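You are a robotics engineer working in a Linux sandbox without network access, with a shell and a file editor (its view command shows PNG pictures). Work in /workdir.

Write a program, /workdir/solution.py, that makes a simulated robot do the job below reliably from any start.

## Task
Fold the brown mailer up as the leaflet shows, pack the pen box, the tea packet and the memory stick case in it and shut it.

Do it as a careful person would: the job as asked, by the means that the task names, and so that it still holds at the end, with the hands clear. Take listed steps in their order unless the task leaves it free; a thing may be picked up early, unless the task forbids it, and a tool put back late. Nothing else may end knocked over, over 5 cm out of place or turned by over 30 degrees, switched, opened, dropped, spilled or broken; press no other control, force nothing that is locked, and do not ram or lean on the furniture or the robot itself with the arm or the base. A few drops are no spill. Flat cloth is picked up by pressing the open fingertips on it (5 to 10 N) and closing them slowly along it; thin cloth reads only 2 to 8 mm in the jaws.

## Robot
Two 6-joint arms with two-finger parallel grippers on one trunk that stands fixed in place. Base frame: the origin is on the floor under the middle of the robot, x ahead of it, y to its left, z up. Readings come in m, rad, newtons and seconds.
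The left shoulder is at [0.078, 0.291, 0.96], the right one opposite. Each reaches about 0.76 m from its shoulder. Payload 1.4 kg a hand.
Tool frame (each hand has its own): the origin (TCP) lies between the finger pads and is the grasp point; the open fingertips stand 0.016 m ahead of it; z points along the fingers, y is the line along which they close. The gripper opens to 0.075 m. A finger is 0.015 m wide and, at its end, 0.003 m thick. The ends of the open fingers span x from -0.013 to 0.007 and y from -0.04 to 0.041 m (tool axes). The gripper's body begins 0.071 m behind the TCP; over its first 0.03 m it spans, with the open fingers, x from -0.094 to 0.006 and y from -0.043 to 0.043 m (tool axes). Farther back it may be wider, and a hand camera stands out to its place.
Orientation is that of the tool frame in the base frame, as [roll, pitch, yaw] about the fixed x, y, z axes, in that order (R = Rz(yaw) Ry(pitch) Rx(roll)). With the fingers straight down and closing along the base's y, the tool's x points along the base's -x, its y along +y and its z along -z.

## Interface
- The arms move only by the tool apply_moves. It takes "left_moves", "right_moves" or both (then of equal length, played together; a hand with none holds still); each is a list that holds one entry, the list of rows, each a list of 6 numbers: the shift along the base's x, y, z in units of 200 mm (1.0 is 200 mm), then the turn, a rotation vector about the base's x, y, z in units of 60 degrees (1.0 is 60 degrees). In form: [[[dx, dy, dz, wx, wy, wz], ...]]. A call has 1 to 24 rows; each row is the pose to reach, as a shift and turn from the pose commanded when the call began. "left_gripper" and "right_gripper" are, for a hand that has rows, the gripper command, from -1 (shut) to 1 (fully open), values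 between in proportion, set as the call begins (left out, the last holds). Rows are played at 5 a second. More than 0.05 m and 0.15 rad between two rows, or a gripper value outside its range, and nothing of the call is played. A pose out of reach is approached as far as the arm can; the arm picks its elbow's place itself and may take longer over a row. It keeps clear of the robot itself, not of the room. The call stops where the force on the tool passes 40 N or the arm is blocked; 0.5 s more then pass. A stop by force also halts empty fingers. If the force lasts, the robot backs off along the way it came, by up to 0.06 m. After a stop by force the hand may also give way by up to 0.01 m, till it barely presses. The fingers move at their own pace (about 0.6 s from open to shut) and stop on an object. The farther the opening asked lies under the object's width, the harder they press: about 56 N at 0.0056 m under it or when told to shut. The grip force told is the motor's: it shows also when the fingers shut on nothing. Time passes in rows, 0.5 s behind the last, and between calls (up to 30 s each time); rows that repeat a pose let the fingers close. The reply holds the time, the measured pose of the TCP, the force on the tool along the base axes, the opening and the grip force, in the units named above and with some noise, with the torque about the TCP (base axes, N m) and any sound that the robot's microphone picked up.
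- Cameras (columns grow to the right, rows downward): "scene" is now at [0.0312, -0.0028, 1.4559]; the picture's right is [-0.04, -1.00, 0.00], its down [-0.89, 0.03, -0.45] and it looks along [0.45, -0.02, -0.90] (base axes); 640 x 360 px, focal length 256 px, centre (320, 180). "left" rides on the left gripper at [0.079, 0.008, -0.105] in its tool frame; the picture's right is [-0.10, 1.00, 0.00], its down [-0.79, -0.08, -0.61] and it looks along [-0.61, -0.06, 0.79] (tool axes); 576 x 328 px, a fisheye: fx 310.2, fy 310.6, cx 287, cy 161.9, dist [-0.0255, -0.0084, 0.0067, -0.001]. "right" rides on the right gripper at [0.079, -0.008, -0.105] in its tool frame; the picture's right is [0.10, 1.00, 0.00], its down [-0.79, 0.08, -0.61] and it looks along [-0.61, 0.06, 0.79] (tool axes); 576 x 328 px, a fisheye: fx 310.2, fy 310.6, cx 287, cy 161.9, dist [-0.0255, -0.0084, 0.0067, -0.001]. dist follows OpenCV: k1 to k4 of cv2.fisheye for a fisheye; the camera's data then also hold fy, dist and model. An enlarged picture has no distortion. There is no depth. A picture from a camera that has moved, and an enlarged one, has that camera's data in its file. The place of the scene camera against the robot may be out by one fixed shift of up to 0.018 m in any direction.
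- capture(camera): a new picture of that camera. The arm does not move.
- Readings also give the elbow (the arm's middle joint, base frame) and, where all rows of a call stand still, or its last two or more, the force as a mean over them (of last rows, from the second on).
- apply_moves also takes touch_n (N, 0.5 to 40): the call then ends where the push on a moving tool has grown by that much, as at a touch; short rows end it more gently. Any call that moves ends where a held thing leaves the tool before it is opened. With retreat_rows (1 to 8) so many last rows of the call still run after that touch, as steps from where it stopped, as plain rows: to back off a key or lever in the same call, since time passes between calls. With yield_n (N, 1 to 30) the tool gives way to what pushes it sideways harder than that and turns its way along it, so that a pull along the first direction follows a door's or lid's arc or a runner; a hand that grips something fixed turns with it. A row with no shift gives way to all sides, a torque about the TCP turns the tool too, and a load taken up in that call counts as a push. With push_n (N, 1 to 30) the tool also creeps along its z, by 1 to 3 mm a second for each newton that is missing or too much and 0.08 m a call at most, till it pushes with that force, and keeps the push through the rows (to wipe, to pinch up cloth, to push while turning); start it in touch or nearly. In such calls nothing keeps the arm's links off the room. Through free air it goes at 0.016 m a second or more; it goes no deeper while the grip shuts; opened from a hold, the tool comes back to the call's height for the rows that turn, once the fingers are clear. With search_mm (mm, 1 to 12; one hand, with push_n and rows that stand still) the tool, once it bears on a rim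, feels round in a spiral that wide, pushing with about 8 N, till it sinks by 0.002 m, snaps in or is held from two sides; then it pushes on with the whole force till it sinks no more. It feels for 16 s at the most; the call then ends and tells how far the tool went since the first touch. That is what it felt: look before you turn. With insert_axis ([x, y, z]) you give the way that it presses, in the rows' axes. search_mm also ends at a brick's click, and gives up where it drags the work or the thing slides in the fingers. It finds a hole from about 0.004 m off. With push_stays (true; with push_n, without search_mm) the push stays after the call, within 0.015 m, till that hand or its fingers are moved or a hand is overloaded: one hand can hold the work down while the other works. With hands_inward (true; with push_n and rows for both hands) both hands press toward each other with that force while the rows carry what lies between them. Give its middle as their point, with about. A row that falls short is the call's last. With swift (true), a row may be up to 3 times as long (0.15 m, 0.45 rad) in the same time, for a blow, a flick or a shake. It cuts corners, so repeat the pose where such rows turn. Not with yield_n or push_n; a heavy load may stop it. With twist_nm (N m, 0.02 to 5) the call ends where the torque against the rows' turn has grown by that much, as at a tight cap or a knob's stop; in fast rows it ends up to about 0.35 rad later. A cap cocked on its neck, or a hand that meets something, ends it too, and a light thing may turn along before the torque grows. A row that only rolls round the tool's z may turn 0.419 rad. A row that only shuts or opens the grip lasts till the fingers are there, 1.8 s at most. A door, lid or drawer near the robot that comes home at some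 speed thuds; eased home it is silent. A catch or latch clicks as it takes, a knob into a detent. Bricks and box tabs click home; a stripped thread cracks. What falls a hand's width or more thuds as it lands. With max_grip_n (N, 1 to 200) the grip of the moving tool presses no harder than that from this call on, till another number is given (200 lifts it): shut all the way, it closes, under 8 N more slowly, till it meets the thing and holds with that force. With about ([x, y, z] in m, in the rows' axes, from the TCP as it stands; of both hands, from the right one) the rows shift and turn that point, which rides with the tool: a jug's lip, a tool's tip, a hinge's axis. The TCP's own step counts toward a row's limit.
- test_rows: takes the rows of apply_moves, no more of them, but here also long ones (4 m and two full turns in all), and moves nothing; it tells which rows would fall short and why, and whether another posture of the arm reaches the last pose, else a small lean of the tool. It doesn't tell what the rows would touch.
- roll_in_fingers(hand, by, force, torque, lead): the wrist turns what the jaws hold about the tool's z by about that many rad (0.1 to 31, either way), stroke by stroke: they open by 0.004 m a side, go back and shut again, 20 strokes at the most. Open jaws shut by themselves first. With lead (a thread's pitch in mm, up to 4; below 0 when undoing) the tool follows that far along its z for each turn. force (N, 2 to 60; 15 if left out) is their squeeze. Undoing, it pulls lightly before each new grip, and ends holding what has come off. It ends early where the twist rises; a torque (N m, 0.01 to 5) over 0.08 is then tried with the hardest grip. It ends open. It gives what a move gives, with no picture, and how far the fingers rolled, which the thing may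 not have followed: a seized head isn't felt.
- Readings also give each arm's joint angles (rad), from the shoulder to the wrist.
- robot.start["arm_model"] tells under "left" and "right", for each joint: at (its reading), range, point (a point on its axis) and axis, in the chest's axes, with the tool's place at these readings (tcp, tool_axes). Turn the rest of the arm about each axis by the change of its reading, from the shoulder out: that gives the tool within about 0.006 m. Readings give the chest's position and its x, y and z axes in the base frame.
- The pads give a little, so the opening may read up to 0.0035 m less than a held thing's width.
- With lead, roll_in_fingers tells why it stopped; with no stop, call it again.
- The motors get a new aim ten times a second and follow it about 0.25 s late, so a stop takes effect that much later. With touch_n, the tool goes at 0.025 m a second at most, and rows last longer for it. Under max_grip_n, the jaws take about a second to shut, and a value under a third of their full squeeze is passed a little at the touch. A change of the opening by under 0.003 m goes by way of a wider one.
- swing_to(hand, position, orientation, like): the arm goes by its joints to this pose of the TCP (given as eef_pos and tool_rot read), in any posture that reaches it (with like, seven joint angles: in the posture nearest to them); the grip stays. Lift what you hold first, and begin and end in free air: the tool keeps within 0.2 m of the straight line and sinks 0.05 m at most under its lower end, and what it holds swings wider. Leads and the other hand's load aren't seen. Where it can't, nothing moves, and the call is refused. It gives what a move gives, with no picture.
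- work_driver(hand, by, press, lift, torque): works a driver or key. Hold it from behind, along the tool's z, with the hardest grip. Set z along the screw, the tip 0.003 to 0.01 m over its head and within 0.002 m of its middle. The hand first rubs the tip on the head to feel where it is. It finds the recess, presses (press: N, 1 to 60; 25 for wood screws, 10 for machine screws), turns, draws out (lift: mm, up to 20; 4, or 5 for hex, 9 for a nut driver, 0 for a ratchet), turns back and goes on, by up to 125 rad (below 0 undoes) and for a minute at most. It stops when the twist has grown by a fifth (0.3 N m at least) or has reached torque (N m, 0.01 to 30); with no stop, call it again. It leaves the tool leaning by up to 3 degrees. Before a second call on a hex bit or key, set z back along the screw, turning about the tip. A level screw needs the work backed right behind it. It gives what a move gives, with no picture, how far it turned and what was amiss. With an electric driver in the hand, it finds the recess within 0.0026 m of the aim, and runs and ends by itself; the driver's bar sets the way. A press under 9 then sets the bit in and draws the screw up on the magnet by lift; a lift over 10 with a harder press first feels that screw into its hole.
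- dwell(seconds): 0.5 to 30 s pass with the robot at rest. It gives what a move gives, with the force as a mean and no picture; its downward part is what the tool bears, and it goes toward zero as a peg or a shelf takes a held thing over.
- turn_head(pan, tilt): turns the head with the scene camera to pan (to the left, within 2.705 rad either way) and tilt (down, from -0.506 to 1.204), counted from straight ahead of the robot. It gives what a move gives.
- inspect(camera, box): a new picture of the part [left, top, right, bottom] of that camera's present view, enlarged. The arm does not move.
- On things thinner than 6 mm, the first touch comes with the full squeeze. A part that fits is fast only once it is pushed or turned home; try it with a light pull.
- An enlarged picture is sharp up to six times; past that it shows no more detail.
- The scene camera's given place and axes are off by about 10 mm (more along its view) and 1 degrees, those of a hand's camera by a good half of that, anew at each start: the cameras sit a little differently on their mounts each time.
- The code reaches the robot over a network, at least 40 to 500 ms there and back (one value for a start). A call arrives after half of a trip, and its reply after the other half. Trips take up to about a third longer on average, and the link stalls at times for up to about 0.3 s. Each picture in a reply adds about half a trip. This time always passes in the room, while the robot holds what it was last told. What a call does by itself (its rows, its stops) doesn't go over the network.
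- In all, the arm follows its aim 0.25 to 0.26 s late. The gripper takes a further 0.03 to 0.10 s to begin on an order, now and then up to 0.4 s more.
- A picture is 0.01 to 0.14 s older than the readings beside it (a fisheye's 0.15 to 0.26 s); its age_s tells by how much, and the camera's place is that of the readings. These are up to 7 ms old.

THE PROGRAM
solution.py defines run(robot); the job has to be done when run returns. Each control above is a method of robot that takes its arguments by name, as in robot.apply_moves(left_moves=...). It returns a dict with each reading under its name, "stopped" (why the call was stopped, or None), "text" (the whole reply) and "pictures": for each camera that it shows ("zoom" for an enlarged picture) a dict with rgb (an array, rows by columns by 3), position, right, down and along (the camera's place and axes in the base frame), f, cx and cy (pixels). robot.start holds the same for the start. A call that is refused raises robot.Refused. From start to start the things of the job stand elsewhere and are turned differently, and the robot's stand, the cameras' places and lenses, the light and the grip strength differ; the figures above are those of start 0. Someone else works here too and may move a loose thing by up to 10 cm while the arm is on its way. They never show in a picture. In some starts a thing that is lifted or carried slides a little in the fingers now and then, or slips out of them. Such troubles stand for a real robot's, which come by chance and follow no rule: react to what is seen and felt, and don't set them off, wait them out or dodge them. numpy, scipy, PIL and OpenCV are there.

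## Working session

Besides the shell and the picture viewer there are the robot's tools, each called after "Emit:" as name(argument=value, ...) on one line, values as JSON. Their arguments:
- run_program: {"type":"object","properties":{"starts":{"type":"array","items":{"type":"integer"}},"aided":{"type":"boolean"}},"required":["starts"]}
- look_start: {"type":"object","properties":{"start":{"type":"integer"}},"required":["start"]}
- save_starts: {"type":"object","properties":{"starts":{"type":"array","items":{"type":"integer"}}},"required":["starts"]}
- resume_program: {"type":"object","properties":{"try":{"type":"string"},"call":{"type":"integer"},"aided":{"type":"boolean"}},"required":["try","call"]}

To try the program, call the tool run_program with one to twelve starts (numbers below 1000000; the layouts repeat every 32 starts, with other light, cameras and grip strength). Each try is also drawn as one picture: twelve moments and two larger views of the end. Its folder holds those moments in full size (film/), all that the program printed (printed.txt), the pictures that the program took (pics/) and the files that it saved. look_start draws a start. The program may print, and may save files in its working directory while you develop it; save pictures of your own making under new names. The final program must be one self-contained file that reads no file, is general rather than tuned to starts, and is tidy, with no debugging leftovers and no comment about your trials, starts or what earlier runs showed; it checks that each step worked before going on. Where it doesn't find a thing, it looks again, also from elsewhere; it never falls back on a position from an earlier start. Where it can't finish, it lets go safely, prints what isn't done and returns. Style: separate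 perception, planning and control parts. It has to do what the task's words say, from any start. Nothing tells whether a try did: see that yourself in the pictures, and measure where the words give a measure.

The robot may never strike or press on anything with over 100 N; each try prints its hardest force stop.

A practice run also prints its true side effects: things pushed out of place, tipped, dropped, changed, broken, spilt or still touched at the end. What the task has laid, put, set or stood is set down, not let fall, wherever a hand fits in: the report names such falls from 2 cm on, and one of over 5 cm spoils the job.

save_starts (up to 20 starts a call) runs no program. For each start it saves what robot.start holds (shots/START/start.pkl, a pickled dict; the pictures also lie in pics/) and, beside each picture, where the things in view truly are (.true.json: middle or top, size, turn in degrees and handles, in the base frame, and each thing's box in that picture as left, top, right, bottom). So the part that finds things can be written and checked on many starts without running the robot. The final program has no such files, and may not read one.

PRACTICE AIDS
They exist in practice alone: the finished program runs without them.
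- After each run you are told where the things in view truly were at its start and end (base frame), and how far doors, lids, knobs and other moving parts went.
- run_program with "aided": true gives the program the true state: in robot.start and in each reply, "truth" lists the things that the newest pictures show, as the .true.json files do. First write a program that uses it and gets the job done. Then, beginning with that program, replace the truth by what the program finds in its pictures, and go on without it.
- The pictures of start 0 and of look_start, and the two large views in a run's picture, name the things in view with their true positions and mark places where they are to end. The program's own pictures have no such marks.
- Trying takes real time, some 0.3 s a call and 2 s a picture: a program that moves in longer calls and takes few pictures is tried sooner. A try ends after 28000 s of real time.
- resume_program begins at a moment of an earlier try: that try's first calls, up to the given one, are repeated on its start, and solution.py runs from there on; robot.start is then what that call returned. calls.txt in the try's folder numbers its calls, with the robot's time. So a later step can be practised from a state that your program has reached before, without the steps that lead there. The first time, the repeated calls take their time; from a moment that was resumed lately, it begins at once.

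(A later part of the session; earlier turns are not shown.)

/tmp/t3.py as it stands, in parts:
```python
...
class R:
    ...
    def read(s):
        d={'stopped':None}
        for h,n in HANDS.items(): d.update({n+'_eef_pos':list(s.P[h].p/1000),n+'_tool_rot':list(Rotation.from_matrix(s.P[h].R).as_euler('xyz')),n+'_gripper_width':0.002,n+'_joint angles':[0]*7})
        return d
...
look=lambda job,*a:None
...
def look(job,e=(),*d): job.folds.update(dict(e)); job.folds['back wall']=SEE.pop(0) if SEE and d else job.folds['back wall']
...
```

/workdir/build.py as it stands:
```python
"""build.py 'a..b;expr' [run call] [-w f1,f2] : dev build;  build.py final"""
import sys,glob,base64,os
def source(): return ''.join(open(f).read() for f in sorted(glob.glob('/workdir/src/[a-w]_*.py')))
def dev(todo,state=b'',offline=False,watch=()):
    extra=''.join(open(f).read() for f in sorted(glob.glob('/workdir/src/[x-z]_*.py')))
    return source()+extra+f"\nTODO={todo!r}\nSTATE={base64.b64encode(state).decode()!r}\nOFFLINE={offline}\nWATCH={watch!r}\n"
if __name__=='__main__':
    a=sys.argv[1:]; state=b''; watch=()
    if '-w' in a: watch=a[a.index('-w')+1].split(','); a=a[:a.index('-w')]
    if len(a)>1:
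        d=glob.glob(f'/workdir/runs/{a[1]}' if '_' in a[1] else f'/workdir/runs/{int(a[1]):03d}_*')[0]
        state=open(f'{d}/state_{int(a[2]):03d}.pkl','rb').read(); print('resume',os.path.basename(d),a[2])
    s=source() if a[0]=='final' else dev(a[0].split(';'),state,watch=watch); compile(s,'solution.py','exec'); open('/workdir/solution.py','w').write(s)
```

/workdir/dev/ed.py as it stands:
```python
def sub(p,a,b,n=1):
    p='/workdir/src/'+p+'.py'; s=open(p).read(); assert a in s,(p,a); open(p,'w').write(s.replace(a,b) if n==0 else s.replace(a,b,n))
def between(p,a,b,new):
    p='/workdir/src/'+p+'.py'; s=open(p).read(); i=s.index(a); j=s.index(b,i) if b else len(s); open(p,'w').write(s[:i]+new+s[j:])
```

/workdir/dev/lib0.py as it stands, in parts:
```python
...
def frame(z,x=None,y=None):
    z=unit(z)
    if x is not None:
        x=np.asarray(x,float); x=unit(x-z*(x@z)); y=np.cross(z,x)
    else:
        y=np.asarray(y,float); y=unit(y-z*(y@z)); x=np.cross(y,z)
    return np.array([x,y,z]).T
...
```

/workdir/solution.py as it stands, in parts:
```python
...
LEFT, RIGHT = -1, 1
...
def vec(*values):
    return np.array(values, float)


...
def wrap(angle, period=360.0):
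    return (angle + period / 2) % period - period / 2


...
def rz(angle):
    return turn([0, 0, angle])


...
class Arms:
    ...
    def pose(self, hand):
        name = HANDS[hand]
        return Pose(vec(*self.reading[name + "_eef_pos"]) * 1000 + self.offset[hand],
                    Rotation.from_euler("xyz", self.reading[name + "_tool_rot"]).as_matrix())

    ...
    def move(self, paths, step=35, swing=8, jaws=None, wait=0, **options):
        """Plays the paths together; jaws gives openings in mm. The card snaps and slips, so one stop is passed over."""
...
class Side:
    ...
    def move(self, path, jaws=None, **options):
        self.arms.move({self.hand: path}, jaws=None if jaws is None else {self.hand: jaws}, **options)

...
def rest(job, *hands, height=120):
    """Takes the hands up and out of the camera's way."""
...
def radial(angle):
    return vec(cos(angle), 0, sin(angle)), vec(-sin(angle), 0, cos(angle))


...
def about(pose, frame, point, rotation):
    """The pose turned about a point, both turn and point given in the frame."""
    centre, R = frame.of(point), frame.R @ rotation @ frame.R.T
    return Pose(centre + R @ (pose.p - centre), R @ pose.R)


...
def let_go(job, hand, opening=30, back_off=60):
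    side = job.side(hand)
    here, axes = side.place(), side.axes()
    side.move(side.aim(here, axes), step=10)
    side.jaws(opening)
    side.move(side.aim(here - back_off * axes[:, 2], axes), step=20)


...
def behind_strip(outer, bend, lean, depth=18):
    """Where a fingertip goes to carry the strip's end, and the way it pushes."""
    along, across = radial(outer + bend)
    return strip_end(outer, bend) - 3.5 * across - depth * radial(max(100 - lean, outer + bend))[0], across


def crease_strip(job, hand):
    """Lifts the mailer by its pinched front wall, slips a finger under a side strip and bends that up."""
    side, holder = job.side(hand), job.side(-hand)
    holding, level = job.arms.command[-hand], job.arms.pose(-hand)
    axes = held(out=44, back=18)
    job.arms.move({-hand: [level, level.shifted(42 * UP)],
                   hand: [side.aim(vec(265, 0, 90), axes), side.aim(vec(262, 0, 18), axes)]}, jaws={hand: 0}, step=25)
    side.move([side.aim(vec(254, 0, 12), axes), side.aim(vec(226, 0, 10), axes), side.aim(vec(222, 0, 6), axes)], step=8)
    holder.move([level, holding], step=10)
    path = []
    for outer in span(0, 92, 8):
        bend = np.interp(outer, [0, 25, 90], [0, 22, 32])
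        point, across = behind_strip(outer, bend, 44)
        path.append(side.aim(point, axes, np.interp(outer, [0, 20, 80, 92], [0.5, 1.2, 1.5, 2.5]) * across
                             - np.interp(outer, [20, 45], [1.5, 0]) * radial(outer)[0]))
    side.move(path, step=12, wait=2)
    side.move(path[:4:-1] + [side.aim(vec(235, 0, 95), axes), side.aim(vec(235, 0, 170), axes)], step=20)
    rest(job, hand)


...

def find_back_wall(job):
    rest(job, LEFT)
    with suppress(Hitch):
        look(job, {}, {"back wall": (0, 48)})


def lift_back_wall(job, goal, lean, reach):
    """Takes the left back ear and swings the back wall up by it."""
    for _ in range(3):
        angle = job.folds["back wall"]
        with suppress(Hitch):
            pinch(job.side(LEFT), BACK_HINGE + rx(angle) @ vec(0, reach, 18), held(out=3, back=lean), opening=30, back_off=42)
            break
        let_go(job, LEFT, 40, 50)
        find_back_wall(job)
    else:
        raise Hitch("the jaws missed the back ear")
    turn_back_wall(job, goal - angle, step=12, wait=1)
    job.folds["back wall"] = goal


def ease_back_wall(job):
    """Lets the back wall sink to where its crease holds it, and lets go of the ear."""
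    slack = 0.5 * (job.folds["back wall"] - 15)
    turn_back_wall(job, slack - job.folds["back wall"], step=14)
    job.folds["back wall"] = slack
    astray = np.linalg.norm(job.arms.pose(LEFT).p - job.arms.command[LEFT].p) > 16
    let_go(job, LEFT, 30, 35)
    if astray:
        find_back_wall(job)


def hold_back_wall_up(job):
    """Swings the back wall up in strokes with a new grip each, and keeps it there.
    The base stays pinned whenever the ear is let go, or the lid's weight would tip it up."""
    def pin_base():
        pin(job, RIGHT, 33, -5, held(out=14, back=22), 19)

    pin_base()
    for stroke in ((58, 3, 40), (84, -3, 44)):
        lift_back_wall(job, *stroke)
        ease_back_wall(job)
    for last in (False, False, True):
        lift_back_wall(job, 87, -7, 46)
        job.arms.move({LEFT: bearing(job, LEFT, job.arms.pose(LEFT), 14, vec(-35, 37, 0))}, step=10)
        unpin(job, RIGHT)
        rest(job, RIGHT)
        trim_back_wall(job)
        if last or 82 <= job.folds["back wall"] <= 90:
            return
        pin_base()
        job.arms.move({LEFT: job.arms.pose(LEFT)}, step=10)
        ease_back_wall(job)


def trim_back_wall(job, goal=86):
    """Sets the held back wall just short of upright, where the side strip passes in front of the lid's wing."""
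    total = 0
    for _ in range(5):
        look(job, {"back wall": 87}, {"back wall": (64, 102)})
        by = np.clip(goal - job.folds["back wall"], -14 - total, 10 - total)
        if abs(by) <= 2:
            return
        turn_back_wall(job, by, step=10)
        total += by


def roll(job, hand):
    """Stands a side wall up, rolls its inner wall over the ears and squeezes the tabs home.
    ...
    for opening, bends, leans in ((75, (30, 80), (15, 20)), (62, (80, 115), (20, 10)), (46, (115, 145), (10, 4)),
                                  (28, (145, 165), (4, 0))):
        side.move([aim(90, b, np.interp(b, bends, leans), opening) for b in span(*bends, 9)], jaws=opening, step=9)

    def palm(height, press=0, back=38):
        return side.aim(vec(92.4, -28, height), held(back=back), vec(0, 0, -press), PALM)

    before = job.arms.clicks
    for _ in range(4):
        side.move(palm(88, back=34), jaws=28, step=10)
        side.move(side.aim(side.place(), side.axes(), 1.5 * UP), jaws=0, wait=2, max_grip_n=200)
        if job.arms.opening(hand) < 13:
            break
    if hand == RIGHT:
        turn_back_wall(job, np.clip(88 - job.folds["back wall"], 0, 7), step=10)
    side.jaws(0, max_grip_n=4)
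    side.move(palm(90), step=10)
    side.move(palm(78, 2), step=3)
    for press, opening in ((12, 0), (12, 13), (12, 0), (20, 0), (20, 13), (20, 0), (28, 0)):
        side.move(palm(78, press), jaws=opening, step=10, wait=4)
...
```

```bash
cd /workdir; python3 - <<'E'
exec(open('dev/ed.py').read())
between('m_steps','def find_back_wall(job):','def lift_back_wall(','''def find_back_wall(job):
    """Looks where the left back ear has got to. The heading is kept, so that the next grip turns the mailer back to it."""
    before = job.frame
    rest(job, LEFT)
    with suppress(Hitch):
        look(job, {}, {"back wall": (0, 48)})
    job.frame = about(job.frame, job.frame, vec(-92.5, 70, 0), rz(wrap(before.yaw - job.frame.yaw)))


''')
sub('m_steps','''    astray = np.linalg.norm(job.arms.pose(LEFT).p - job.arms.command[LEFT].p) > 16
    let_go(job, LEFT, 30, 35)
    if astray:
        find_back_wall(job)
''','''    let_go(job, LEFT, 30, 35)
    find_back_wall(job)
''')
sub('m_steps','        lift_back_wall(job, 87, -7, 46)\n','        lift_back_wall(job, 87, np.clip(job.folds["back wall"] - 40, -14, -7), 46)\n')
sub('m_steps','-14 - total, 10 - total','-14 - total, 8 - total')
sub('m_steps','''        point, across = behind_strip(outer, bend, 44)
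''','''        point, across = behind_strip(outer, bend, 44)
        point -= np.interp(outer, [55, 92], [7 + 10 * job.attempt, 4 * job.attempt]) * radial(outer + bend / 2)[0]
''')
sub('p_job','''    for _ in range(4):
        try:
            roll(job, hand)
''','''    for _ in range(3):
        holding = job.arms.command[-hand]
        try:
            roll(job, hand)
''')
sub('p_job','''        with suppress(Hitch):
            if hand == RIGHT:
''','''        with suppress(Hitch):
            job.arms.move({-hand: holding}, step=10)
            if hand == RIGHT:
''')
E
python3 /tmp/t3.py 2>&1 | tail -5; for s in 11 19 20 25 29 30; do d=runs/085_start$s; echo $s $(stat -c %y $d/solution.py | cut -c12-19) $(stat -c %y $d/state_01*.pkl | cut -c12-19) $(stat -c %y $d/log.txt | cut -c12-19); done; for s in 11 14 23 24 30; do d=runs/084_start$s; echo $s $(stat -c %y $d/solution.py | cut -c12-19) $(stat -c %y $d/state_01*.pkl | cut -c12-19) $(stat -c %y $d/log.txt | cut -c12-19); done; nproc; uptime; ps aux --sort=-%cpu | head -5 | cut -c1-160; for s in 20 25 30; do grep -h -E 'HITCH|!!.*(reach|stop|thud)' runs/085_start$s/log.txt | cut -c1-150; sed -n '/== fold_right_side/,/== fold_left/p' runs/085_start$s/moves.txt | grep -o 'BW=[0-9]*' | tr '\n' ' '; echo; done
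```

```text
ok 31
bw 25 87 [141.38114153 -38.1802403  -12.69151751]
bw 26 85 [117.27585718  20.12472262   5.63253782]
the right wall's tabs did not click home 117
ok
11 03:49:20 03:49:49 04:09:17
19 03:49:22 03:49:50 04:05:35
20 03:49:19 03:49:50 04:12:41
25 03:51:51 03:52:19 04:16:32
29 03:51:43 03:52:09 04:11:01
30 03:49:17 03:49:48 04:13:40
11 03:16:34 03:16:59 03:27:36
14 03:17:57 03:18:22 03:38:07
23 03:16:34 03:17:03 03:32:59
24 03:13:50 03:14:28 03:36:46
30 03:16:34 03:17:00 03:28:10
2
 04:20:46 up 16:10,  0 users,  load average: 0.19, 0.15, 0.10
USER       PID %CPU %MEM    VSZ   RSS TTY      STAT START   TIME COMMAND
root      7924  0.3  0.0      0     0 ?        I    03:00   0:17 [kdamond.0]
root         1  0.3  0.3  66444 14220 ?        S<Ll Dec22   3:08 /process_api --firecracker-init --addr 0.0.0.0:2024 --max-ws-buffer-size 32768 --block-local-co
root      9172  0.0  0.0      0     0 ?        I    04:18   0:00 [kworker/0:0-cgroup_pidlist_destroy]
BW=57 BW=22 BW=21 BW=83 BW=35 BW=86 BW=88 BW=83 
BW=54 BW=19 BW=80 BW=32 BW=84 BW=85 BW=88 BW=88 BW=84 
BW=56 BW=21 BW=20 BW=82 BW=34 BW=32 BW=84 BW=85 BW=88 BW=83 
```

```bash
cd /workdir; python3 build.py '..'
```

```text
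(no output)
```

Emit:
run_program(starts=[33,36,39,43,44,46,51,53,55,58,61,63], aided=true)

```text
start 33: the program ran to its end; ended at 865 s after 363 calls; force stops 0; side effects: none; picture: runs/086_start33/film.png
truly, at the start (base frame, m): brown mailer middle [0.323, 0.083, 0.741], turned -93.0 degrees; pen box middle [0.316, -0.385, 0.748], turned -179.0 degrees; brown mailer inside top [0.327, 0.083, 0.743], turned -93.0 degrees; tea packet middle [0.38, -0.25, 0.748], turned -90.0 degrees; memory stick case middle [0.522, -0.243, 0.748], turned 29.0 degrees; brown mailer front wall middle [0.234, 0.087, 0.741], turned to 0.0 degrees (shut 90.0, open 0.0); brown mailer right front ear middle [0.23, -0.029, 0.741], turned to -0.0 degrees (shut 90.0, open 0.0); brown mailer right outer wall middle [0.318, -0.048, 0.741], turned to -0.0 degrees (shut 90.0, open 0.0); brown mailer right wall top middle [0.316, -0.087, 0.741], turned to 0.0 degrees (shut 90.0, open 0.0); brown mailer back wall middle [0.413, 0.079, 0.741], turned to -0.0 degrees (shut 90.0, open 0.0); brown mailer right back ear middle [0.406, -0.037, 0.741], turned to 0.0 degrees (shut 90.0, open 0.0); brown mailer right inner wall middle [0.314, -0.125, 0.741], turned to 0.0 degrees (shut 90.0, open 0.0); brown mailer left front ear middle [0.241, 0.203, 0.741], turned to -0.0 degrees (shut 90.0, open 0.0); brown mailer left outer wall middle [0.329, 0.214, 0.741], turned to -0.0 degrees (shut 90.0, open 0.0); brown mailer left back ear middle [0.417, 0.195, 0.741], turned to 0.0 degrees (shut 90.0, open 0.0); brown mailer left wall top middle [0.331, 0.253, 0.741], turned to 0.0 degrees (shut 90.0, open 0.0)
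truly, at the end (base frame, m): brown mailer middle [0.437, 0.034, 0.741], turned -92.0 degrees; pen box middle [0.434, 0.042, 0.751], turned -96.0 degrees; brown mailer inside top [0.441, 0.034, 0.743], turned -92.0 degrees; tea packet middle [0.426, 0.041, 0.767], turned -97.0 degrees; memory stick case middle [0.422, 0.053, 0.783], turned 84.0 degrees; red t-shirt middle [0.43, 0.578, 0.77]; brown mailer left front ear middle [0.412, 0.128, 0.775], turned to 89.5 degrees (shut 90.0, open 0.0); brown mailer left wall top middle [0.441, 0.127, 0.813], turned to 85.8 degrees (shut 90.0, open 0.0); brown mailer left outer wall middle [0.441, 0.13, 0.777], turned to 89.6 degrees (shut 90.0, open 0.0); brown mailer left inner wall middle [0.441, 0.123, 0.778], turned to 93.6 degrees (shut 90.0, open 0.0); brown mailer left lid wing middle [0.45, 0.119, 0.788], turned to 89.1 degrees (shut 90.0, open 0.0); brown mailer left back ear middle [0.475, 0.126, 0.778], turned to 89.6 degrees (shut 90.0, open 0.0); brown mailer right wall top middle [0.434, -0.058, 0.813], turned to 86.2 degrees (shut 90.0, open 0.0); brown mailer right front ear middle [0.404, -0.057, 0.775], turned to 89.5 degrees (shut 90.0, open 0.0); brown mailer right outer wall middle [0.434, -0.062, 0.777], turned to 89.6 degrees (shut 90.0, open 0.0); brown mailer tuck flap middle [0.391, 0.036, 0.784], turned to 84.4 degrees (shut 90.0, open 0.0)
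truly, parts that move: brown mailer front wall turns from 90 (shut) to 0 (open) degrees: 0 at the start, 0 to 153 on the way, 90.9 at the end; brown mailer right front ear turns from 90 (shut) to 0 (open) degrees: -0 at the start, -50.6 to 172 on the way, 89.5 at the end; brown mailer right outer wall turns from 90 (shut) to 0 (open) degrees: -0 at the start, -0 to 90.5 on the way, 89.6 at the end; brown mailer right wall top turns from 90 (shut) to 0 (open) degrees: 0 at the start, -0.2 to 99 on the way, 86.2 at the end; brown mailer back wall turns from 90 (shut) to 0 (open) degrees: -0 at the start, -0.1 to 88.5 on the way, 83.2 at the end; brown mailer right back ear turns from 90 (shut) to 0 (open) degrees: 0 at the start, 0 to 158.5 on the way, 89.7 at the end; brown mailer right inner wall turns from 90 (shut) to 0 (open) degrees: 0 at the start, 0 to 109.4 on the way, 93.2 at the end; brown mailer left front ear turns from 90 (shut) to 0 (open) degrees: -0 at the start, -50.6 to 172 on the way, 89.5 at the end

start 36: the program ran to its end; ended at 509 s after 234 calls; force stops 0; side effects: tee blue was pushed out of place; picture: runs/086_start36/film.png
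truly, at the start (base frame, m): brown mailer middle [0.412, 0.323, 0.741], turned -95.0 degrees; pen box middle [0.358, -0.22, 0.748], turned -166.0 degrees; brown mailer inside top [0.416, 0.322, 0.743], turned -95.0 degrees; tea packet middle [0.413, -0.085, 0.748], turned -91.0 degrees; memory stick case middle [0.608, -0.151, 0.748], turned -104.0 degrees; brown mailer right front ear middle [0.315, 0.214, 0.741], turned to -0.0 degrees (shut 90.0, open 0.0); brown mailer right wall top middle [0.398, 0.153, 0.741], turned to 0.0 degrees (shut 90.0, open 0.0); brown mailer right outer wall middle [0.401, 0.192, 0.741], turned to -0.0 degrees (shut 90.0, open 0.0); brown mailer right inner wall middle [0.394, 0.115, 0.741], turned to 0.0 degrees (shut 90.0, open 0.0); brown mailer front wall middle [0.324, 0.331, 0.741], turned to 0.0 degrees (shut 90.0, open 0.0); brown mailer right back ear middle [0.49, 0.199, 0.741], turned to 0.0 degrees (shut 90.0, open 0.0); brown mailer back wall middle [0.502, 0.315, 0.741], turned to -0.0 degrees (shut 90.0, open 0.0); brown mailer left front ear middle [0.335, 0.446, 0.741], turned to -0.0 degrees (shut 90.0, open 0.0); brown mailer right lid wing middle [0.579, 0.197, 0.741], turned to 0.0 degrees (shut 90.0, open 0.0); brown mailer left outer wall middle [0.424, 0.454, 0.741], turned to -0.0 degrees (shut 90.0, open 0.0); brown mailer lid middle [0.589, 0.307, 0.741], turned to -0.0 degrees (shut 90.0, open 0.0)
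truly, at the end (base frame, m): brown mailer middle [0.396, 0.055, 0.785], turned -92.0 degrees; pen box middle [0.361, -0.277, 0.748], turned -178.0 degrees; brown mailer inside top [0.4, 0.055, 0.782], turned -92.0 degrees; tea packet middle [0.485, -0.192, 0.748], turned -91.0 degrees; memory stick case middle [0.607, -0.151, 0.748], turned -103.0 degrees; brown mailer left inner wall middle [0.404, 0.264, 0.786], turned to -0.1 degrees (shut 90.0, open 0.0); brown mailer left wall top middle [0.403, 0.226, 0.786], turned to 0.2 degrees (shut 90.0, open 0.0); brown mailer left outer wall middle [0.401, 0.187, 0.786], turned to 0.1 degrees (shut 90.0, open 0.0); brown mailer left front ear middle [0.409, 0.146, 0.83], turned to 92.4 degrees (shut 90.0, open 0.0); brown mailer left back ear middle [0.449, 0.148, 0.78], turned to 86.0 degrees (shut 90.0, open 0.0); brown mailer front wall middle [0.393, 0.055, 0.849], turned to 90.3 degrees (shut 90.0, open 0.0); brown mailer left lid wing middle [0.54, 0.161, 0.802], turned to 0.1 degrees (shut 90.0, open 0.0); brown mailer right front ear middle [0.403, -0.038, 0.828], turned to 89.5 degrees (shut 90.0, open 0.0); brown mailer right outer wall middle [0.422, -0.042, 0.805], turned to 89.6 degrees (shut 90.0, open 0.0); brown mailer right inner wall middle [0.422, -0.035, 0.806], turned to 90.1 degrees (shut 90.0, open 0.0); brown mailer right wall top middle [0.45, -0.04, 0.826], turned to 89.3 degrees (shut 90.0, open 0.0)
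truly, parts that move: brown mailer right front ear turns from 90 (shut) to 0 (open) degrees: -0 at the start, -76.6 to 172 on the way, 89.5 at the end; brown mailer right wall top turns from 90 (shut) to 0 (open) degrees: 0 at the start, -0.2 to 99.1 on the way, 89.3 at the end; brown mailer right outer wall turns from 90 (shut) to 0 (open) degrees: -0 at the start, -0 to 90.5 on the way, 89.6 at the end; brown mailer right inner wall turns from 90 (shut) to 0 (open) degrees: 0 at the start, 0 to 110.9 on the way, 90.1 at the end; brown mailer front wall turns from 90 (shut) to 0 (open) degrees: 0 at the start, 0 to 161 on the way, 90.3 at the end; brown mailer right back ear turns from 90 (shut) to 0 (open) degrees: 0 at the start, 0 to 171.5 on the way, 89.5 at the end; brown mailer back wall turns from 90 (shut) to 0 (open) degrees: -0 at the start, -0 to 90.5 on the way, 83.4 at the end; brown mailer left front ear turns from 90 (shut) to 0 (open) degrees: -0 at the start, -76.6 to 172 on the way, 92.4 at the end
Stopped: the mailer does not look as it should. Not done: fold right side, fold left side, pack, bend tuck, bend wings, shut

start 39: the program ran to its end; ended at 745 s after 350 calls; force stops 1, the hardest at 40 N; side effects: none; picture: runs/086_start39/film.png
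truly, at the start (base frame, m): brown mailer middle [0.362, 0.28, 0.741], turned -67.0 degrees; pen box middle [0.248, -0.185, 0.748], turned -92.0 degrees; brown mailer inside top [0.366, 0.281, 0.743], turned -67.0 degrees; tea packet middle [0.38, -0.05, 0.748], turned -90.0 degrees; memory stick case middle [0.343, -0.167, 0.748], turned 91.0 degrees; brown mailer front wall middle [0.28, 0.245, 0.741], turned to 0.0 degrees (shut 90.0, open 0.0); brown mailer right front ear middle [0.326, 0.138, 0.741], turned to -0.0 degrees (shut 90.0, open 0.0); brown mailer left front ear middle [0.236, 0.353, 0.741], turned to -0.0 degrees (shut 90.0, open 0.0); brown mailer right outer wall middle [0.413, 0.158, 0.741], turned to -0.0 degrees (shut 90.0, open 0.0); brown mailer left outer wall middle [0.311, 0.401, 0.741], turned to -0.0 degrees (shut 90.0, open 0.0); brown mailer back wall middle [0.445, 0.314, 0.741], turned to -0.0 degrees (shut 90.0, open 0.0); brown mailer right wall top middle [0.428, 0.123, 0.741], turned to 0.0 degrees (shut 90.0, open 0.0); brown mailer left wall top middle [0.296, 0.437, 0.741], turned to 0.0 degrees (shut 90.0, open 0.0); brown mailer right back ear middle [0.488, 0.207, 0.741], turned to 0.0 degrees (shut 90.0, open 0.0); brown mailer left back ear middle [0.398, 0.421, 0.741], turned to 0.0 degrees (shut 90.0, open 0.0); brown mailer right inner wall middle [0.443, 0.087, 0.741], turned to 0.0 degrees (shut 90.0, open 0.0)
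truly, at the end (base frame, m): brown mailer middle [0.439, 0.031, 0.741], turned -91.0 degrees; pen box middle [0.431, 0.032, 0.751], turned -89.0 degrees; brown mailer inside top [0.443, 0.031, 0.743], turned -91.0 degrees; tea packet middle [0.431, 0.028, 0.767], turned -91.0 degrees; memory stick case middle [0.449, 0.03, 0.783], turned 91.0 degrees; brown mailer left wall top middle [0.44, 0.124, 0.813], turned to 82.8 degrees (shut 90.0, open 0.0); brown mailer left front ear middle [0.41, 0.124, 0.776], turned to 89.5 degrees (shut 90.0, open 0.0); brown mailer left outer wall middle [0.44, 0.127, 0.777], turned to 89.6 degrees (shut 90.0, open 0.0); brown mailer left inner wall middle [0.44, 0.12, 0.778], turned to 96.6 degrees (shut 90.0, open 0.0); brown mailer left lid wing middle [0.451, 0.116, 0.785], turned to 89.1 degrees (shut 90.0, open 0.0); brown mailer left back ear middle [0.474, 0.123, 0.778], turned to 89.7 degrees (shut 90.0, open 0.0); red t-shirt middle [0.43, 0.778, 0.77]; brown mailer right wall top middle [0.437, -0.061, 0.813], turned to 82.4 degrees (shut 90.0, open 0.0); brown mailer right front ear middle [0.408, -0.061, 0.776], turned to 89.5 degrees (shut 90.0, open 0.0); brown mailer right outer wall middle [0.437, -0.065, 0.777], turned to 89.6 degrees (shut 90.0, open 0.0); brown mailer right inner wall middle [0.438, -0.058, 0.778], turned to 96.9 degrees (shut 90.0, open 0.0)
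truly, parts that move: brown mailer front wall turns from 90 (shut) to 0 (open) degrees: 0 at the start, 0 to 160.1 on the way, 90.1 at the end; brown mailer right front ear turns from 90 (shut) to 0 (open) degrees: -0 at the start, -73.8 to 172 on the way, 89.5 at the end; brown mailer left front ear turns from 90 (shut) to 0 (open) degrees: -0 at the start, -73.8 to 172 on the way, 89.5 at the end; brown mailer right outer wall turns from 90 (shut) to 0 (open) degrees: -0 at the start, -0.4 to 90.5 on the way, 89.6 at the end; brown mailer left outer wall turns from 90 (shut) to 0 (open) degrees: -0 at the start, -0 to 90.5 on the way, 89.6 at the end; brown mailer back wall turns from 90 (shut) to 0 (open) degrees: -0 at the start, -0 to 87.8 on the way, 82.8 at the end; brown mailer right wall top turns from 90 (shut) to 0 (open) degrees: 0 at the start, -0.4 to 90.3 on the way, 82.4 at the end; brown mailer left wall top turns from 90 (shut) to 0 (open) degrees: 0 at the start, 0 to 86.2 on the way, 82.8 at the end

start 43: the program ran to its end; ended at 543 s after 241 calls; force stops 12, the hardest at 74 N; side effects: none; picture: runs/086_start43/film.png
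truly, at the start (base frame, m): brown mailer middle [0.36, 0.206, 0.741], turned -107.0 degrees; pen box middle [0.327, -0.261, 0.748], turned -61.0 degrees; brown mailer inside top [0.364, 0.205, 0.743], turned -107.0 degrees; tea packet middle [0.444, -0.232, 0.748], turned 101.0 degrees; memory stick case middle [0.566, -0.162, 0.748], turned -119.0 degrees; brown mailer right front ear middle [0.241, 0.121, 0.741], turned to -0.0 degrees (shut 90.0, open 0.0); brown mailer right outer wall middle [0.321, 0.08, 0.741], turned to -0.0 degrees (shut 90.0, open 0.0); brown mailer right wall top middle [0.31, 0.043, 0.741], turned to 0.0 degrees (shut 90.0, open 0.0); brown mailer front wall middle [0.275, 0.232, 0.741], turned to -0.0 degrees (shut 90.0, open 0.0); brown mailer right inner wall middle [0.298, 0.007, 0.741], turned to 0.0 degrees (shut 90.0, open 0.0); brown mailer right back ear middle [0.41, 0.069, 0.741], turned to 0.0 degrees (shut 90.0, open 0.0); brown mailer back wall middle [0.445, 0.179, 0.741], turned to -0.0 degrees (shut 90.0, open 0.0); brown mailer left front ear middle [0.31, 0.343, 0.741], turned to -0.0 degrees (shut 90.0, open 0.0); brown mailer right lid wing middle [0.496, 0.048, 0.741], turned to 0.0 degrees (shut 90.0, open 0.0); brown mailer left outer wall middle [0.399, 0.331, 0.741], turned to -0.0 degrees (shut 90.0, open 0.0); brown mailer lid middle [0.529, 0.154, 0.741], turned to -0.0 degrees (shut 90.0, open 0.0)
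truly, at the end (base frame, m): brown mailer middle [0.402, 0.051, 0.749], turned -92.0 degrees; pen box middle [0.327, -0.261, 0.748], turned -61.0 degrees; brown mailer inside top [0.406, 0.051, 0.75], turned -92.0 degrees; tea packet middle [0.489, -0.23, 0.748], turned 88.0 degrees; memory stick case middle [0.566, -0.162, 0.748], turned -119.0 degrees; brown mailer right front ear middle [0.372, -0.042, 0.789], turned to 85.4 degrees (shut 90.0, open 0.0); brown mailer front wall middle [0.351, 0.053, 0.792], turned to 86.3 degrees (shut 90.0, open 0.0); brown mailer left back ear middle [0.492, 0.141, 0.766], turned to 88.8 degrees (shut 90.0, open 0.0); brown mailer left lid wing middle [0.581, 0.157, 0.742], turned to 0.2 degrees (shut 90.0, open 0.0); brown mailer right outer wall middle [0.401, -0.071, 0.773], turned to 41.8 degrees (shut 90.0, open 0.0); brown mailer right wall top middle [0.404, -0.1, 0.799], turned to 3.5 degrees (shut 90.0, open 0.0); brown mailer right inner wall middle [0.407, -0.127, 0.826], turned to 0.9 degrees (shut 90.0, open 0.0); brown mailer lid middle [0.578, 0.046, 0.742], turned to -0.7 degrees (shut 90.0, open 0.0); brown mailer back wall middle [0.491, 0.049, 0.742], turned to 8.7 degrees (shut 90.0, open 0.0); brown mailer right back ear middle [0.486, -0.042, 0.766], turned to 94.8 degrees (shut 90.0, open 0.0); brown mailer left front ear middle [0.378, 0.144, 0.789], turned to 90.3 degrees (shut 90.0, open 0.0)
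truly, parts that move: brown mailer right front ear turns from 90 (shut) to 0 (open) degrees: -0 at the start, -76.3 to 172 on the way, 85.4 at the end; brown mailer right outer wall turns from 90 (shut) to 0 (open) degrees: -0 at the start, -0.1 to 90.4 on the way, 41.8 at the end; brown mailer right wall top turns from 90 (shut) to 0 (open) degrees: 0 at the start, -0.1 to 16.6 on the way, 3.5 at the end; brown mailer front wall turns from 90 (shut) to 0 (open) degrees: -0 at the start, -0 to 160.9 on the way, 86.3 at the end; brown mailer right inner wall turns from 90 (shut) to 0 (open) degrees: 0 at the start, 0 to 12.6 on the way, 0.9 at the end; brown mailer right back ear turns from 90 (shut) to 0 (open) degrees: 0 at the start, 0 to 172 on the way, 94.8 at the end; brown mailer back wall turns from 90 (shut) to 0 (open) degrees: -0 at the start, -0.1 to 74 on the way, 8.7 at the end; brown mailer left front ear turns from 90 (shut) to 0 (open) degrees: -0 at the start, -76.3 to 172 on the way, 90.3 at the end
Stopped: stopped in row 4 (left hand): the force on the tool passed its limit at 40 N (the readings are from after the stop); the commanded pose is now the measured one. Not done: fold right side, fold left side, pack, bend tuck, bend wings, shut

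start 44: the program ran to its end; ended at 767 s after 335 calls; force stops 0; side effects: none; picture: runs/086_start44/film.png
truly, at the start (base frame, m): brown mailer middle [0.378, 0.087, 0.741], turned -56.0 degrees; pen box middle [0.336, -0.336, 0.748], turned 73.0 degrees; brown mailer inside top [0.381, 0.089, 0.743], turned -56.0 degrees; tea packet middle [0.494, -0.359, 0.748], turned -42.0 degrees; memory stick case middle [0.54, -0.245, 0.748], turned -85.0 degrees; brown mailer front wall middle [0.304, 0.038, 0.741], turned to 0.0 degrees (shut 90.0, open 0.0); brown mailer left front ear middle [0.24, 0.135, 0.741], turned to -0.0 degrees (shut 90.0, open 0.0); brown mailer right front ear middle [0.369, -0.059, 0.741], turned to -0.0 degrees (shut 90.0, open 0.0); brown mailer left outer wall middle [0.305, 0.197, 0.741], turned to -0.0 degrees (shut 90.0, open 0.0); brown mailer left wall top middle [0.284, 0.229, 0.741], turned to -0.0 degrees (shut 90.0, open 0.0); brown mailer right outer wall middle [0.451, -0.022, 0.741], turned to -0.0 degrees (shut 90.0, open 0.0); brown mailer back wall middle [0.453, 0.137, 0.741], turned to -0.0 degrees (shut 90.0, open 0.0); brown mailer left inner wall middle [0.262, 0.261, 0.741], turned to 0.0 degrees (shut 90.0, open 0.0); brown mailer left back ear middle [0.387, 0.233, 0.741], turned to 0.0 degrees (shut 90.0, open 0.0); brown mailer right wall top middle [0.472, -0.055, 0.741], turned to 0.0 degrees (shut 90.0, open 0.0); brown mailer right inner wall middle [0.494, -0.086, 0.741], turned to 0.0 degrees (shut 90.0, open 0.0)
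truly, at the end (base frame, m): brown mailer middle [0.434, 0.035, 0.741], turned -94.0 degrees; pen box middle [0.43, 0.04, 0.751], turned 83.0 degrees; brown mailer inside top [0.438, 0.035, 0.743], turned -94.0 degrees; tea packet middle [0.424, 0.047, 0.767], turned 84.0 degrees; memory stick case middle [0.437, 0.045, 0.783], turned -99.0 degrees; red t-shirt middle [0.48, 0.578, 0.77]; brown mailer left front ear middle [0.411, 0.13, 0.776], turned to 89.5 degrees (shut 90.0, open 0.0); brown mailer left wall top middle [0.442, 0.128, 0.813], turned to 78.8 degrees (shut 90.0, open 0.0); brown mailer left outer wall middle [0.442, 0.131, 0.777], turned to 89.7 degrees (shut 90.0, open 0.0); brown mailer left inner wall middle [0.441, 0.124, 0.779], turned to 100.6 degrees (shut 90.0, open 0.0); brown mailer left lid wing middle [0.452, 0.119, 0.787], turned to 89.1 degrees (shut 90.0, open 0.0); brown mailer left back ear middle [0.476, 0.125, 0.778], turned to 89.5 degrees (shut 90.0, open 0.0); brown mailer right wall top middle [0.427, -0.057, 0.813], turned to 81.6 degrees (shut 90.0, open 0.0); brown mailer right front ear middle [0.397, -0.055, 0.776], turned to 89.5 degrees (shut 90.0, open 0.0); brown mailer front wall middle [0.38, 0.04, 0.777], turned to 89.4 degrees (shut 90.0, open 0.0); brown mailer tuck flap middle [0.388, 0.039, 0.783], turned to 82.8 degrees (shut 90.0, open 0.0)
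truly, parts that move: brown mailer front wall turns from 90 (shut) to 0 (open) degrees: 0 at the start, 0 to 152.7 on the way, 89.4 at the end; brown mailer left front ear turns from 90 (shut) to 0 (open) degrees: -0 at the start, -49.5 to 172 on the way, 89.5 at the end; brown mailer right front ear turns from 90 (shut) to 0 (open) degrees: -0 at the start, -49.5 to 172 on the way, 89.5 at the end; brown mailer left outer wall turns from 90 (shut) to 0 (open) degrees: -0 at the start, -0 to 90.5 on the way, 89.7 at the end; brown mailer left wall top turns from 90 (shut) to 0 (open) degrees: -0 at the start, -0 to 85.6 on the way, 78.8 at the end; brown mailer right outer wall turns from 90 (shut) to 0 (open) degrees: -0 at the start, -0 to 90.5 on the way, 89.7 at the end; brown mailer back wall turns from 90 (shut) to 0 (open) degrees: -0 at the start, -0.2 to 88.6 on the way, 82.5 at the end; brown mailer left inner wall turns from 90 (shut) to 0 (open) degrees: 0 at the start, -0.1 to 112 on the way, 100.6 at the end

start 46: the program ran to its end; ended at 901 s after 357 calls; force stops 0; side effects: none; picture: runs/086_start46/film.png
truly, at the start (base frame, m): brown mailer middle [0.357, 0.192, 0.741], turned -106.0 degrees; pen box middle [0.276, -0.158, 0.748], turned -95.0 degrees; brown mailer inside top [0.361, 0.191, 0.743], turned -106.0 degrees; tea packet middle [0.38, -0.15, 0.748], turned -90.0 degrees; memory stick case middle [0.477, -0.321, 0.748], turned 30.0 degrees; brown mailer right inner wall middle [0.3, -0.008, 0.741], turned to 0.0 degrees (shut 90.0, open 0.0); brown mailer right front ear middle [0.241, 0.104, 0.741], turned to -0.0 degrees (shut 90.0, open 0.0); brown mailer front wall middle [0.271, 0.217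, 0.741], turned to 0.0 degrees (shut 90.0, open 0.0); brown mailer right outer wall middle [0.321, 0.066, 0.741], turned to -0.0 degrees (shut 90.0, open 0.0); brown mailer right wall top middle [0.311, 0.028, 0.741], turned to 0.0 degrees (shut 90.0, open 0.0); brown mailer right back ear middle [0.41, 0.056, 0.741], turned to 0.0 degrees (shut 90.0, open 0.0); brown mailer back wall middle [0.443, 0.168, 0.741], turned to -0.0 degrees (shut 90.0, open 0.0); brown mailer left front ear middle [0.304, 0.328, 0.741], turned to -0.0 degrees (shut 90.0, open 0.0); brown mailer left outer wall middle [0.393, 0.319, 0.741], turned to -0.0 degrees (shut 90.0, open 0.0); brown mailer left back ear middle [0.473, 0.281, 0.741], turned to 0.0 degrees (shut 90.0, open 0.0); brown mailer right lid wing middle [0.497, 0.038, 0.741], turned to 0.0 degrees (shut 90.0, open 0.0)
truly, at the end (base frame, m): brown mailer middle [0.447, 0.036, 0.741], turned -93.0 degrees; pen box middle [0.439, 0.041, 0.751], turned -93.0 degrees; brown mailer inside top [0.451, 0.036, 0.743], turned -93.0 degrees; tea packet middle [0.434, 0.034, 0.767], turned -93.0 degrees; memory stick case middle [0.48, 0.041, 0.751], turned 87.0 degrees; red t-shirt middle [0.43, 0.678, 0.77]; brown mailer left front ear middle [0.422, 0.13, 0.775], turned to 89.5 degrees (shut 90.0, open 0.0); brown mailer left wall top middle [0.452, 0.129, 0.813], turned to 86.2 degrees (shut 90.0, open 0.0); brown mailer left outer wall middle [0.452, 0.132, 0.777], turned to 89.6 degrees (shut 90.0, open 0.0); brown mailer left inner wall middle [0.452, 0.125, 0.778], turned to 93.2 degrees (shut 90.0, open 0.0); brown mailer left lid wing middle [0.462, 0.12, 0.785], turned to 89.1 degrees (shut 90.0, open 0.0); brown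 mailer left back ear middle [0.486, 0.127, 0.778], turned to 89.7 degrees (shut 90.0, open 0.0); brown mailer right wall top middle [0.443, -0.057, 0.813], turned to 86.8 degrees (shut 90.0, open 0.0); brown mailer right front ear middle [0.414, -0.055, 0.775], turned to 89.5 degrees (shut 90.0, open 0.0); brown mailer front wall middle [0.394, 0.038, 0.777], turned to 90.7 degrees (shut 90.0, open 0.0); brown mailer right outer wall middle [0.443, -0.06, 0.777], turned to 89.6 degrees (shut 90.0, open 0.0)
truly, parts that move: brown mailer right inner wall turns from 90 (shut) to 0 (open) degrees: 0 at the start, 0 to 111.6 on the way, 92.6 at the end; brown mailer right front ear turns from 90 (shut) to 0 (open) degrees: -0 at the start, -76.4 to 172 on the way, 89.5 at the end; brown mailer front wall turns from 90 (shut) to 0 (open) degrees: 0 at the start, 0 to 161 on the way, 90.7 at the end; brown mailer right outer wall turns from 90 (shut) to 0 (open) degrees: -0 at the start, -0 to 90.5 on the way, 89.6 at the end; brown mailer right wall top turns from 90 (shut) to 0 (open) degrees: 0 at the start, -0.2 to 93.6 on the way, 86.8 at the end; brown mailer right back ear turns from 90 (shut) to 0 (open) degrees: 0 at the start, 0 to 171.8 on the way, 89.8 at the end; brown mailer back wall turns from 90 (shut) to 0 (open) degrees: -0 at the start, -0.2 to 88.8 on the way, 83.2 at the end; brown mailer left front ear turns from 90 (shut) to 0 (open) degrees: -0 at the start, -76.4 to 172 on the way, 89.5 at the end

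start 51: the program ran to its end; ended at 467 s after 213 calls; force stops 0; side effects: none; picture: runs/086_start51/film.png
truly, at the start (base frame, m): brown mailer middle [0.366, 0.151, 0.741], turned -89.0 degrees; pen box middle [0.415, -0.329, 0.748], turned 0.0 degrees; brown mailer inside top [0.37, 0.151, 0.743], turned -89.0 degrees; tea packet middle [0.43, -0.2, 0.748], turned -90.0 degrees; memory stick case middle [0.564, -0.228, 0.748], turned -103.0 degrees; brown mailer right inner wall middle [0.368, -0.058, 0.741], turned to 0.0 degrees (shut 90.0, open 0.0); brown mailer right wall top middle [0.367, -0.02, 0.741], turned to 0.0 degrees (shut 90.0, open 0.0); brown mailer right front ear middle [0.279, 0.033, 0.741], turned to -0.0 degrees (shut 90.0, open 0.0); brown mailer front wall middle [0.277, 0.15, 0.741], turned to -0.0 degrees (shut 90.0, open 0.0); brown mailer right outer wall middle [0.367, 0.019, 0.741], turned to -0.0 degrees (shut 90.0, open 0.0); brown mailer right back ear middle [0.455, 0.035, 0.741], turned to 0.0 degrees (shut 90.0, open 0.0); brown mailer left front ear middle [0.277, 0.266, 0.741], turned to -0.0 degrees (shut 90.0, open 0.0); brown mailer back wall middle [0.456, 0.151, 0.741], turned to -0.0 degrees (shut 90.0, open 0.0); brown mailer right lid wing middle [0.544, 0.041, 0.741], turned to 0.0 degrees (shut 90.0, open 0.0); brown mailer left outer wall middle [0.365, 0.282, 0.741], turned to -0.0 degrees (shut 90.0, open 0.0); brown mailer left wall top middle [0.364, 0.321, 0.741], turned to 0.0 degrees (shut 90.0, open 0.0)
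truly, at the end (base frame, m): brown mailer middle [0.366, 0.06, 0.741], turned -64.0 degrees; pen box middle [0.415, -0.329, 0.748], turned 0.0 degrees; brown mailer inside top [0.369, 0.062, 0.743], turned -64.0 degrees; tea packet middle [0.29, -0.224, 0.748], turned -90.0 degrees; memory stick case middle [0.564, -0.228, 0.748], turned -103.0 degrees; brown mailer left outer wall middle [0.309, 0.178, 0.742], turned to 0.0 degrees (shut 90.0, open 0.0); brown mailer left front ear middle [0.295, 0.126, 0.779], turned to 95.5 degrees (shut 90.0, open 0.0); brown mailer left back ear middle [0.383, 0.178, 0.781], turned to 74.5 degrees (shut 90.0, open 0.0); brown mailer right front ear middle [0.373, -0.037, 0.779], turned to 94.6 degrees (shut 90.0, open 0.0); brown mailer left wall top middle [0.292, 0.213, 0.742], turned to 0.2 degrees (shut 90.0, open 0.0); brown mailer front wall middle [0.313, 0.034, 0.776], turned to 81.8 degrees (shut 90.0, open 0.0); brown mailer left inner wall middle [0.275, 0.248, 0.742], turned to -0.1 degrees (shut 90.0, open 0.0); brown mailer right outer wall middle [0.419, -0.05, 0.766], turned to 43.0 degrees (shut 90.0, open 0.0); brown mailer right wall top middle [0.431, -0.075, 0.792], turned to 2.4 degrees (shut 90.0, open 0.0); brown mailer right back ear middle [0.465, 0.007, 0.781], turned to 94.0 degrees (shut 90.0, open 0.0); brown mailer right inner wall middle [0.443, -0.099, 0.82], turned to 1.1 degrees (shut 90.0, open 0.0)
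truly, parts that move: brown mailer right inner wall turns from 90 (shut) to 0 (open) degrees: 0 at the start, 0 to 12.7 on the way, 1.1 at the end; brown mailer right wall top turns from 90 (shut) to 0 (open) degrees: 0 at the start, -0.2 to 15.4 on the way, 2.4 at the end; brown mailer right front ear turns from 90 (shut) to 0 (open) degrees: -0 at the start, -7.7 to 172 on the way, 94.6 at the end; brown mailer front wall turns from 90 (shut) to 0 (open) degrees: -0 at the start, -0 to 138.8 on the way, 81.8 at the end; brown mailer right outer wall turns from 90 (shut) to 0 (open) degrees: -0 at the start, -0 to 90.9 on the way, 43 at the end; brown mailer right back ear turns from 90 (shut) to 0 (open) degrees: 0 at the start, 0 to 171.8 on the way, 94 at the end; brown mailer left front ear turns from 90 (shut) to 0 (open) degrees: -0 at the start, -7.7 to 172 on the way, 95.5 at the end; brown mailer back wall turns from 90 (shut) to 0 (open) degrees: -0 at the start, -6.5 to 78.5 on the way, 37.5 at the end
Stopped: left hand out of reach, approached as far as the arm can: row 1 (row 1: the arm would meet the robot's body; short by 0.01 m and 0.017 rad). Not done: fold right side, fold left side, pack, bend tuck, bend wings, shut

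start 53: the program ran to its end; ended at 767 s after 360 calls; force stops 1, the hardest at 40 N; side effects: none; picture: runs/086_start53/film.png
truly, at the start (base frame, m): brown mailer middle [0.467, 0.327, 0.741], turned -76.0 degrees; pen box middle [0.345, 0.013, 0.748], turned 104.0 degrees; brown mailer inside top [0.471, 0.328, 0.743], turned -76.0 degrees; tea packet middle [0.501, -0.125, 0.748], turned 71.0 degrees; memory stick case middle [0.631, -0.142, 0.748], turned 3.0 degrees; brown mailer front wall middle [0.381, 0.306, 0.741], turned to 0.0 degrees (shut 90.0, open 0.0); brown mailer right front ear middle [0.409, 0.193, 0.741], turned to -0.0 degrees (shut 90.0, open 0.0); brown mailer left front ear middle [0.355, 0.42, 0.741], turned to -0.0 degrees (shut 90.0, open 0.0); brown mailer right outer wall middle [0.498, 0.199, 0.741], turned to -0.0 degrees (shut 90.0, open 0.0); brown mailer right wall top middle [0.508, 0.161, 0.741], turned to 0.0 degrees (shut 90.0, open 0.0); brown mailer right inner wall middle [0.516, 0.124, 0.741], turned to 0.0 degrees (shut 90.0, open 0.0); brown mailer left outer wall middle [0.437, 0.455, 0.741], turned to -0.0 degrees (shut 90.0, open 0.0); brown mailer back wall middle [0.555, 0.348, 0.741], turned to -0.0 degrees (shut 90.0, open 0.0); brown mailer right back ear middle [0.58, 0.235, 0.741], turned to 0.0 degrees (shut 90.0, open 0.0); brown mailer left wall top middle [0.427, 0.493, 0.741], turned to 0.0 degrees (shut 90.0, open 0.0); brown mailer left back ear middle [0.526, 0.461, 0.741], turned to 0.0 degrees (shut 90.0, open 0.0)
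truly, at the end (base frame, m): brown mailer middle [0.455, 0.034, 0.741], turned -92.0 degrees; pen box middle [0.444, 0.04, 0.751], turned 86.0 degrees; brown mailer inside top [0.459, 0.034, 0.743], turned -92.0 degrees; tea packet middle [0.441, 0.046, 0.767], turned 87.0 degrees; memory stick case middle [0.487, 0.039, 0.751], turned 88.0 degrees; brown mailer left front ear middle [0.427, 0.128, 0.776], turned to 89.5 degrees (shut 90.0, open 0.0); brown mailer left wall top middle [0.457, 0.127, 0.813], turned to 81.7 degrees (shut 90.0, open 0.0); brown mailer left outer wall middle [0.457, 0.13, 0.777], turned to 89.7 degrees (shut 90.0, open 0.0); brown mailer left inner wall middle [0.457, 0.123, 0.779], turned to 97.7 degrees (shut 90.0, open 0.0); brown mailer left lid wing middle [0.468, 0.119, 0.785], turned to 89.2 degrees (shut 90.0, open 0.0); brown mailer left back ear middle [0.492, 0.126, 0.778], turned to 89.8 degrees (shut 90.0, open 0.0); brown mailer right wall top middle [0.452, -0.058, 0.813], turned to 83.5 degrees (shut 90.0, open 0.0); brown mailer right front ear middle [0.422, -0.057, 0.776], turned to 89.5 degrees (shut 90.0, open 0.0); brown mailer front wall middle [0.401, 0.036, 0.777], turned to 90.0 degrees (shut 90.0, open 0.0); brown mailer tuck flap middle [0.408, 0.036, 0.778], turned to 80.5 degrees (shut 90.0, open 0.0); brown mailer right outer wall middle [0.452, -0.062, 0.777], turned to 89.6 degrees (shut 90.0, open 0.0)
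truly, parts that move: brown mailer front wall turns from 90 (shut) to 0 (open) degrees: 0 at the start, -0.1 to 156.4 on the way, 90 at the end; brown mailer right front ear turns from 90 (shut) to 0 (open) degrees: -0 at the start, -62 to 172 on the way, 89.5 at the end; brown mailer left front ear turns from 90 (shut) to 0 (open) degrees: -0 at the start, -62 to 172 on the way, 89.5 at the end; brown mailer right outer wall turns from 90 (shut) to 0 (open) degrees: -0 at the start, -0 to 90.5 on the way, 89.6 at the end; brown mailer right wall top turns from 90 (shut) to 0 (open) degrees: 0 at the start, -0.1 to 95.7 on the way, 83.5 at the end; brown mailer right inner wall turns from 90 (shut) to 0 (open) degrees: 0 at the start, -0.1 to 111.9 on the way, 95.9 at the end; brown mailer left outer wall turns from 90 (shut) to 0 (open) degrees: -0 at the start, -0 to 90.5 on the way, 89.7 at the end; brown mailer back wall turns from 90 (shut) to 0 (open) degrees: -0 at the start, -0 to 87.8 on the way, 82.7 at the end

start 55: the program ran to its end; ended at 809 s after 376 calls; force stops 1, the hardest at 40 N; side effects: none; picture: runs/086_start55/film.png
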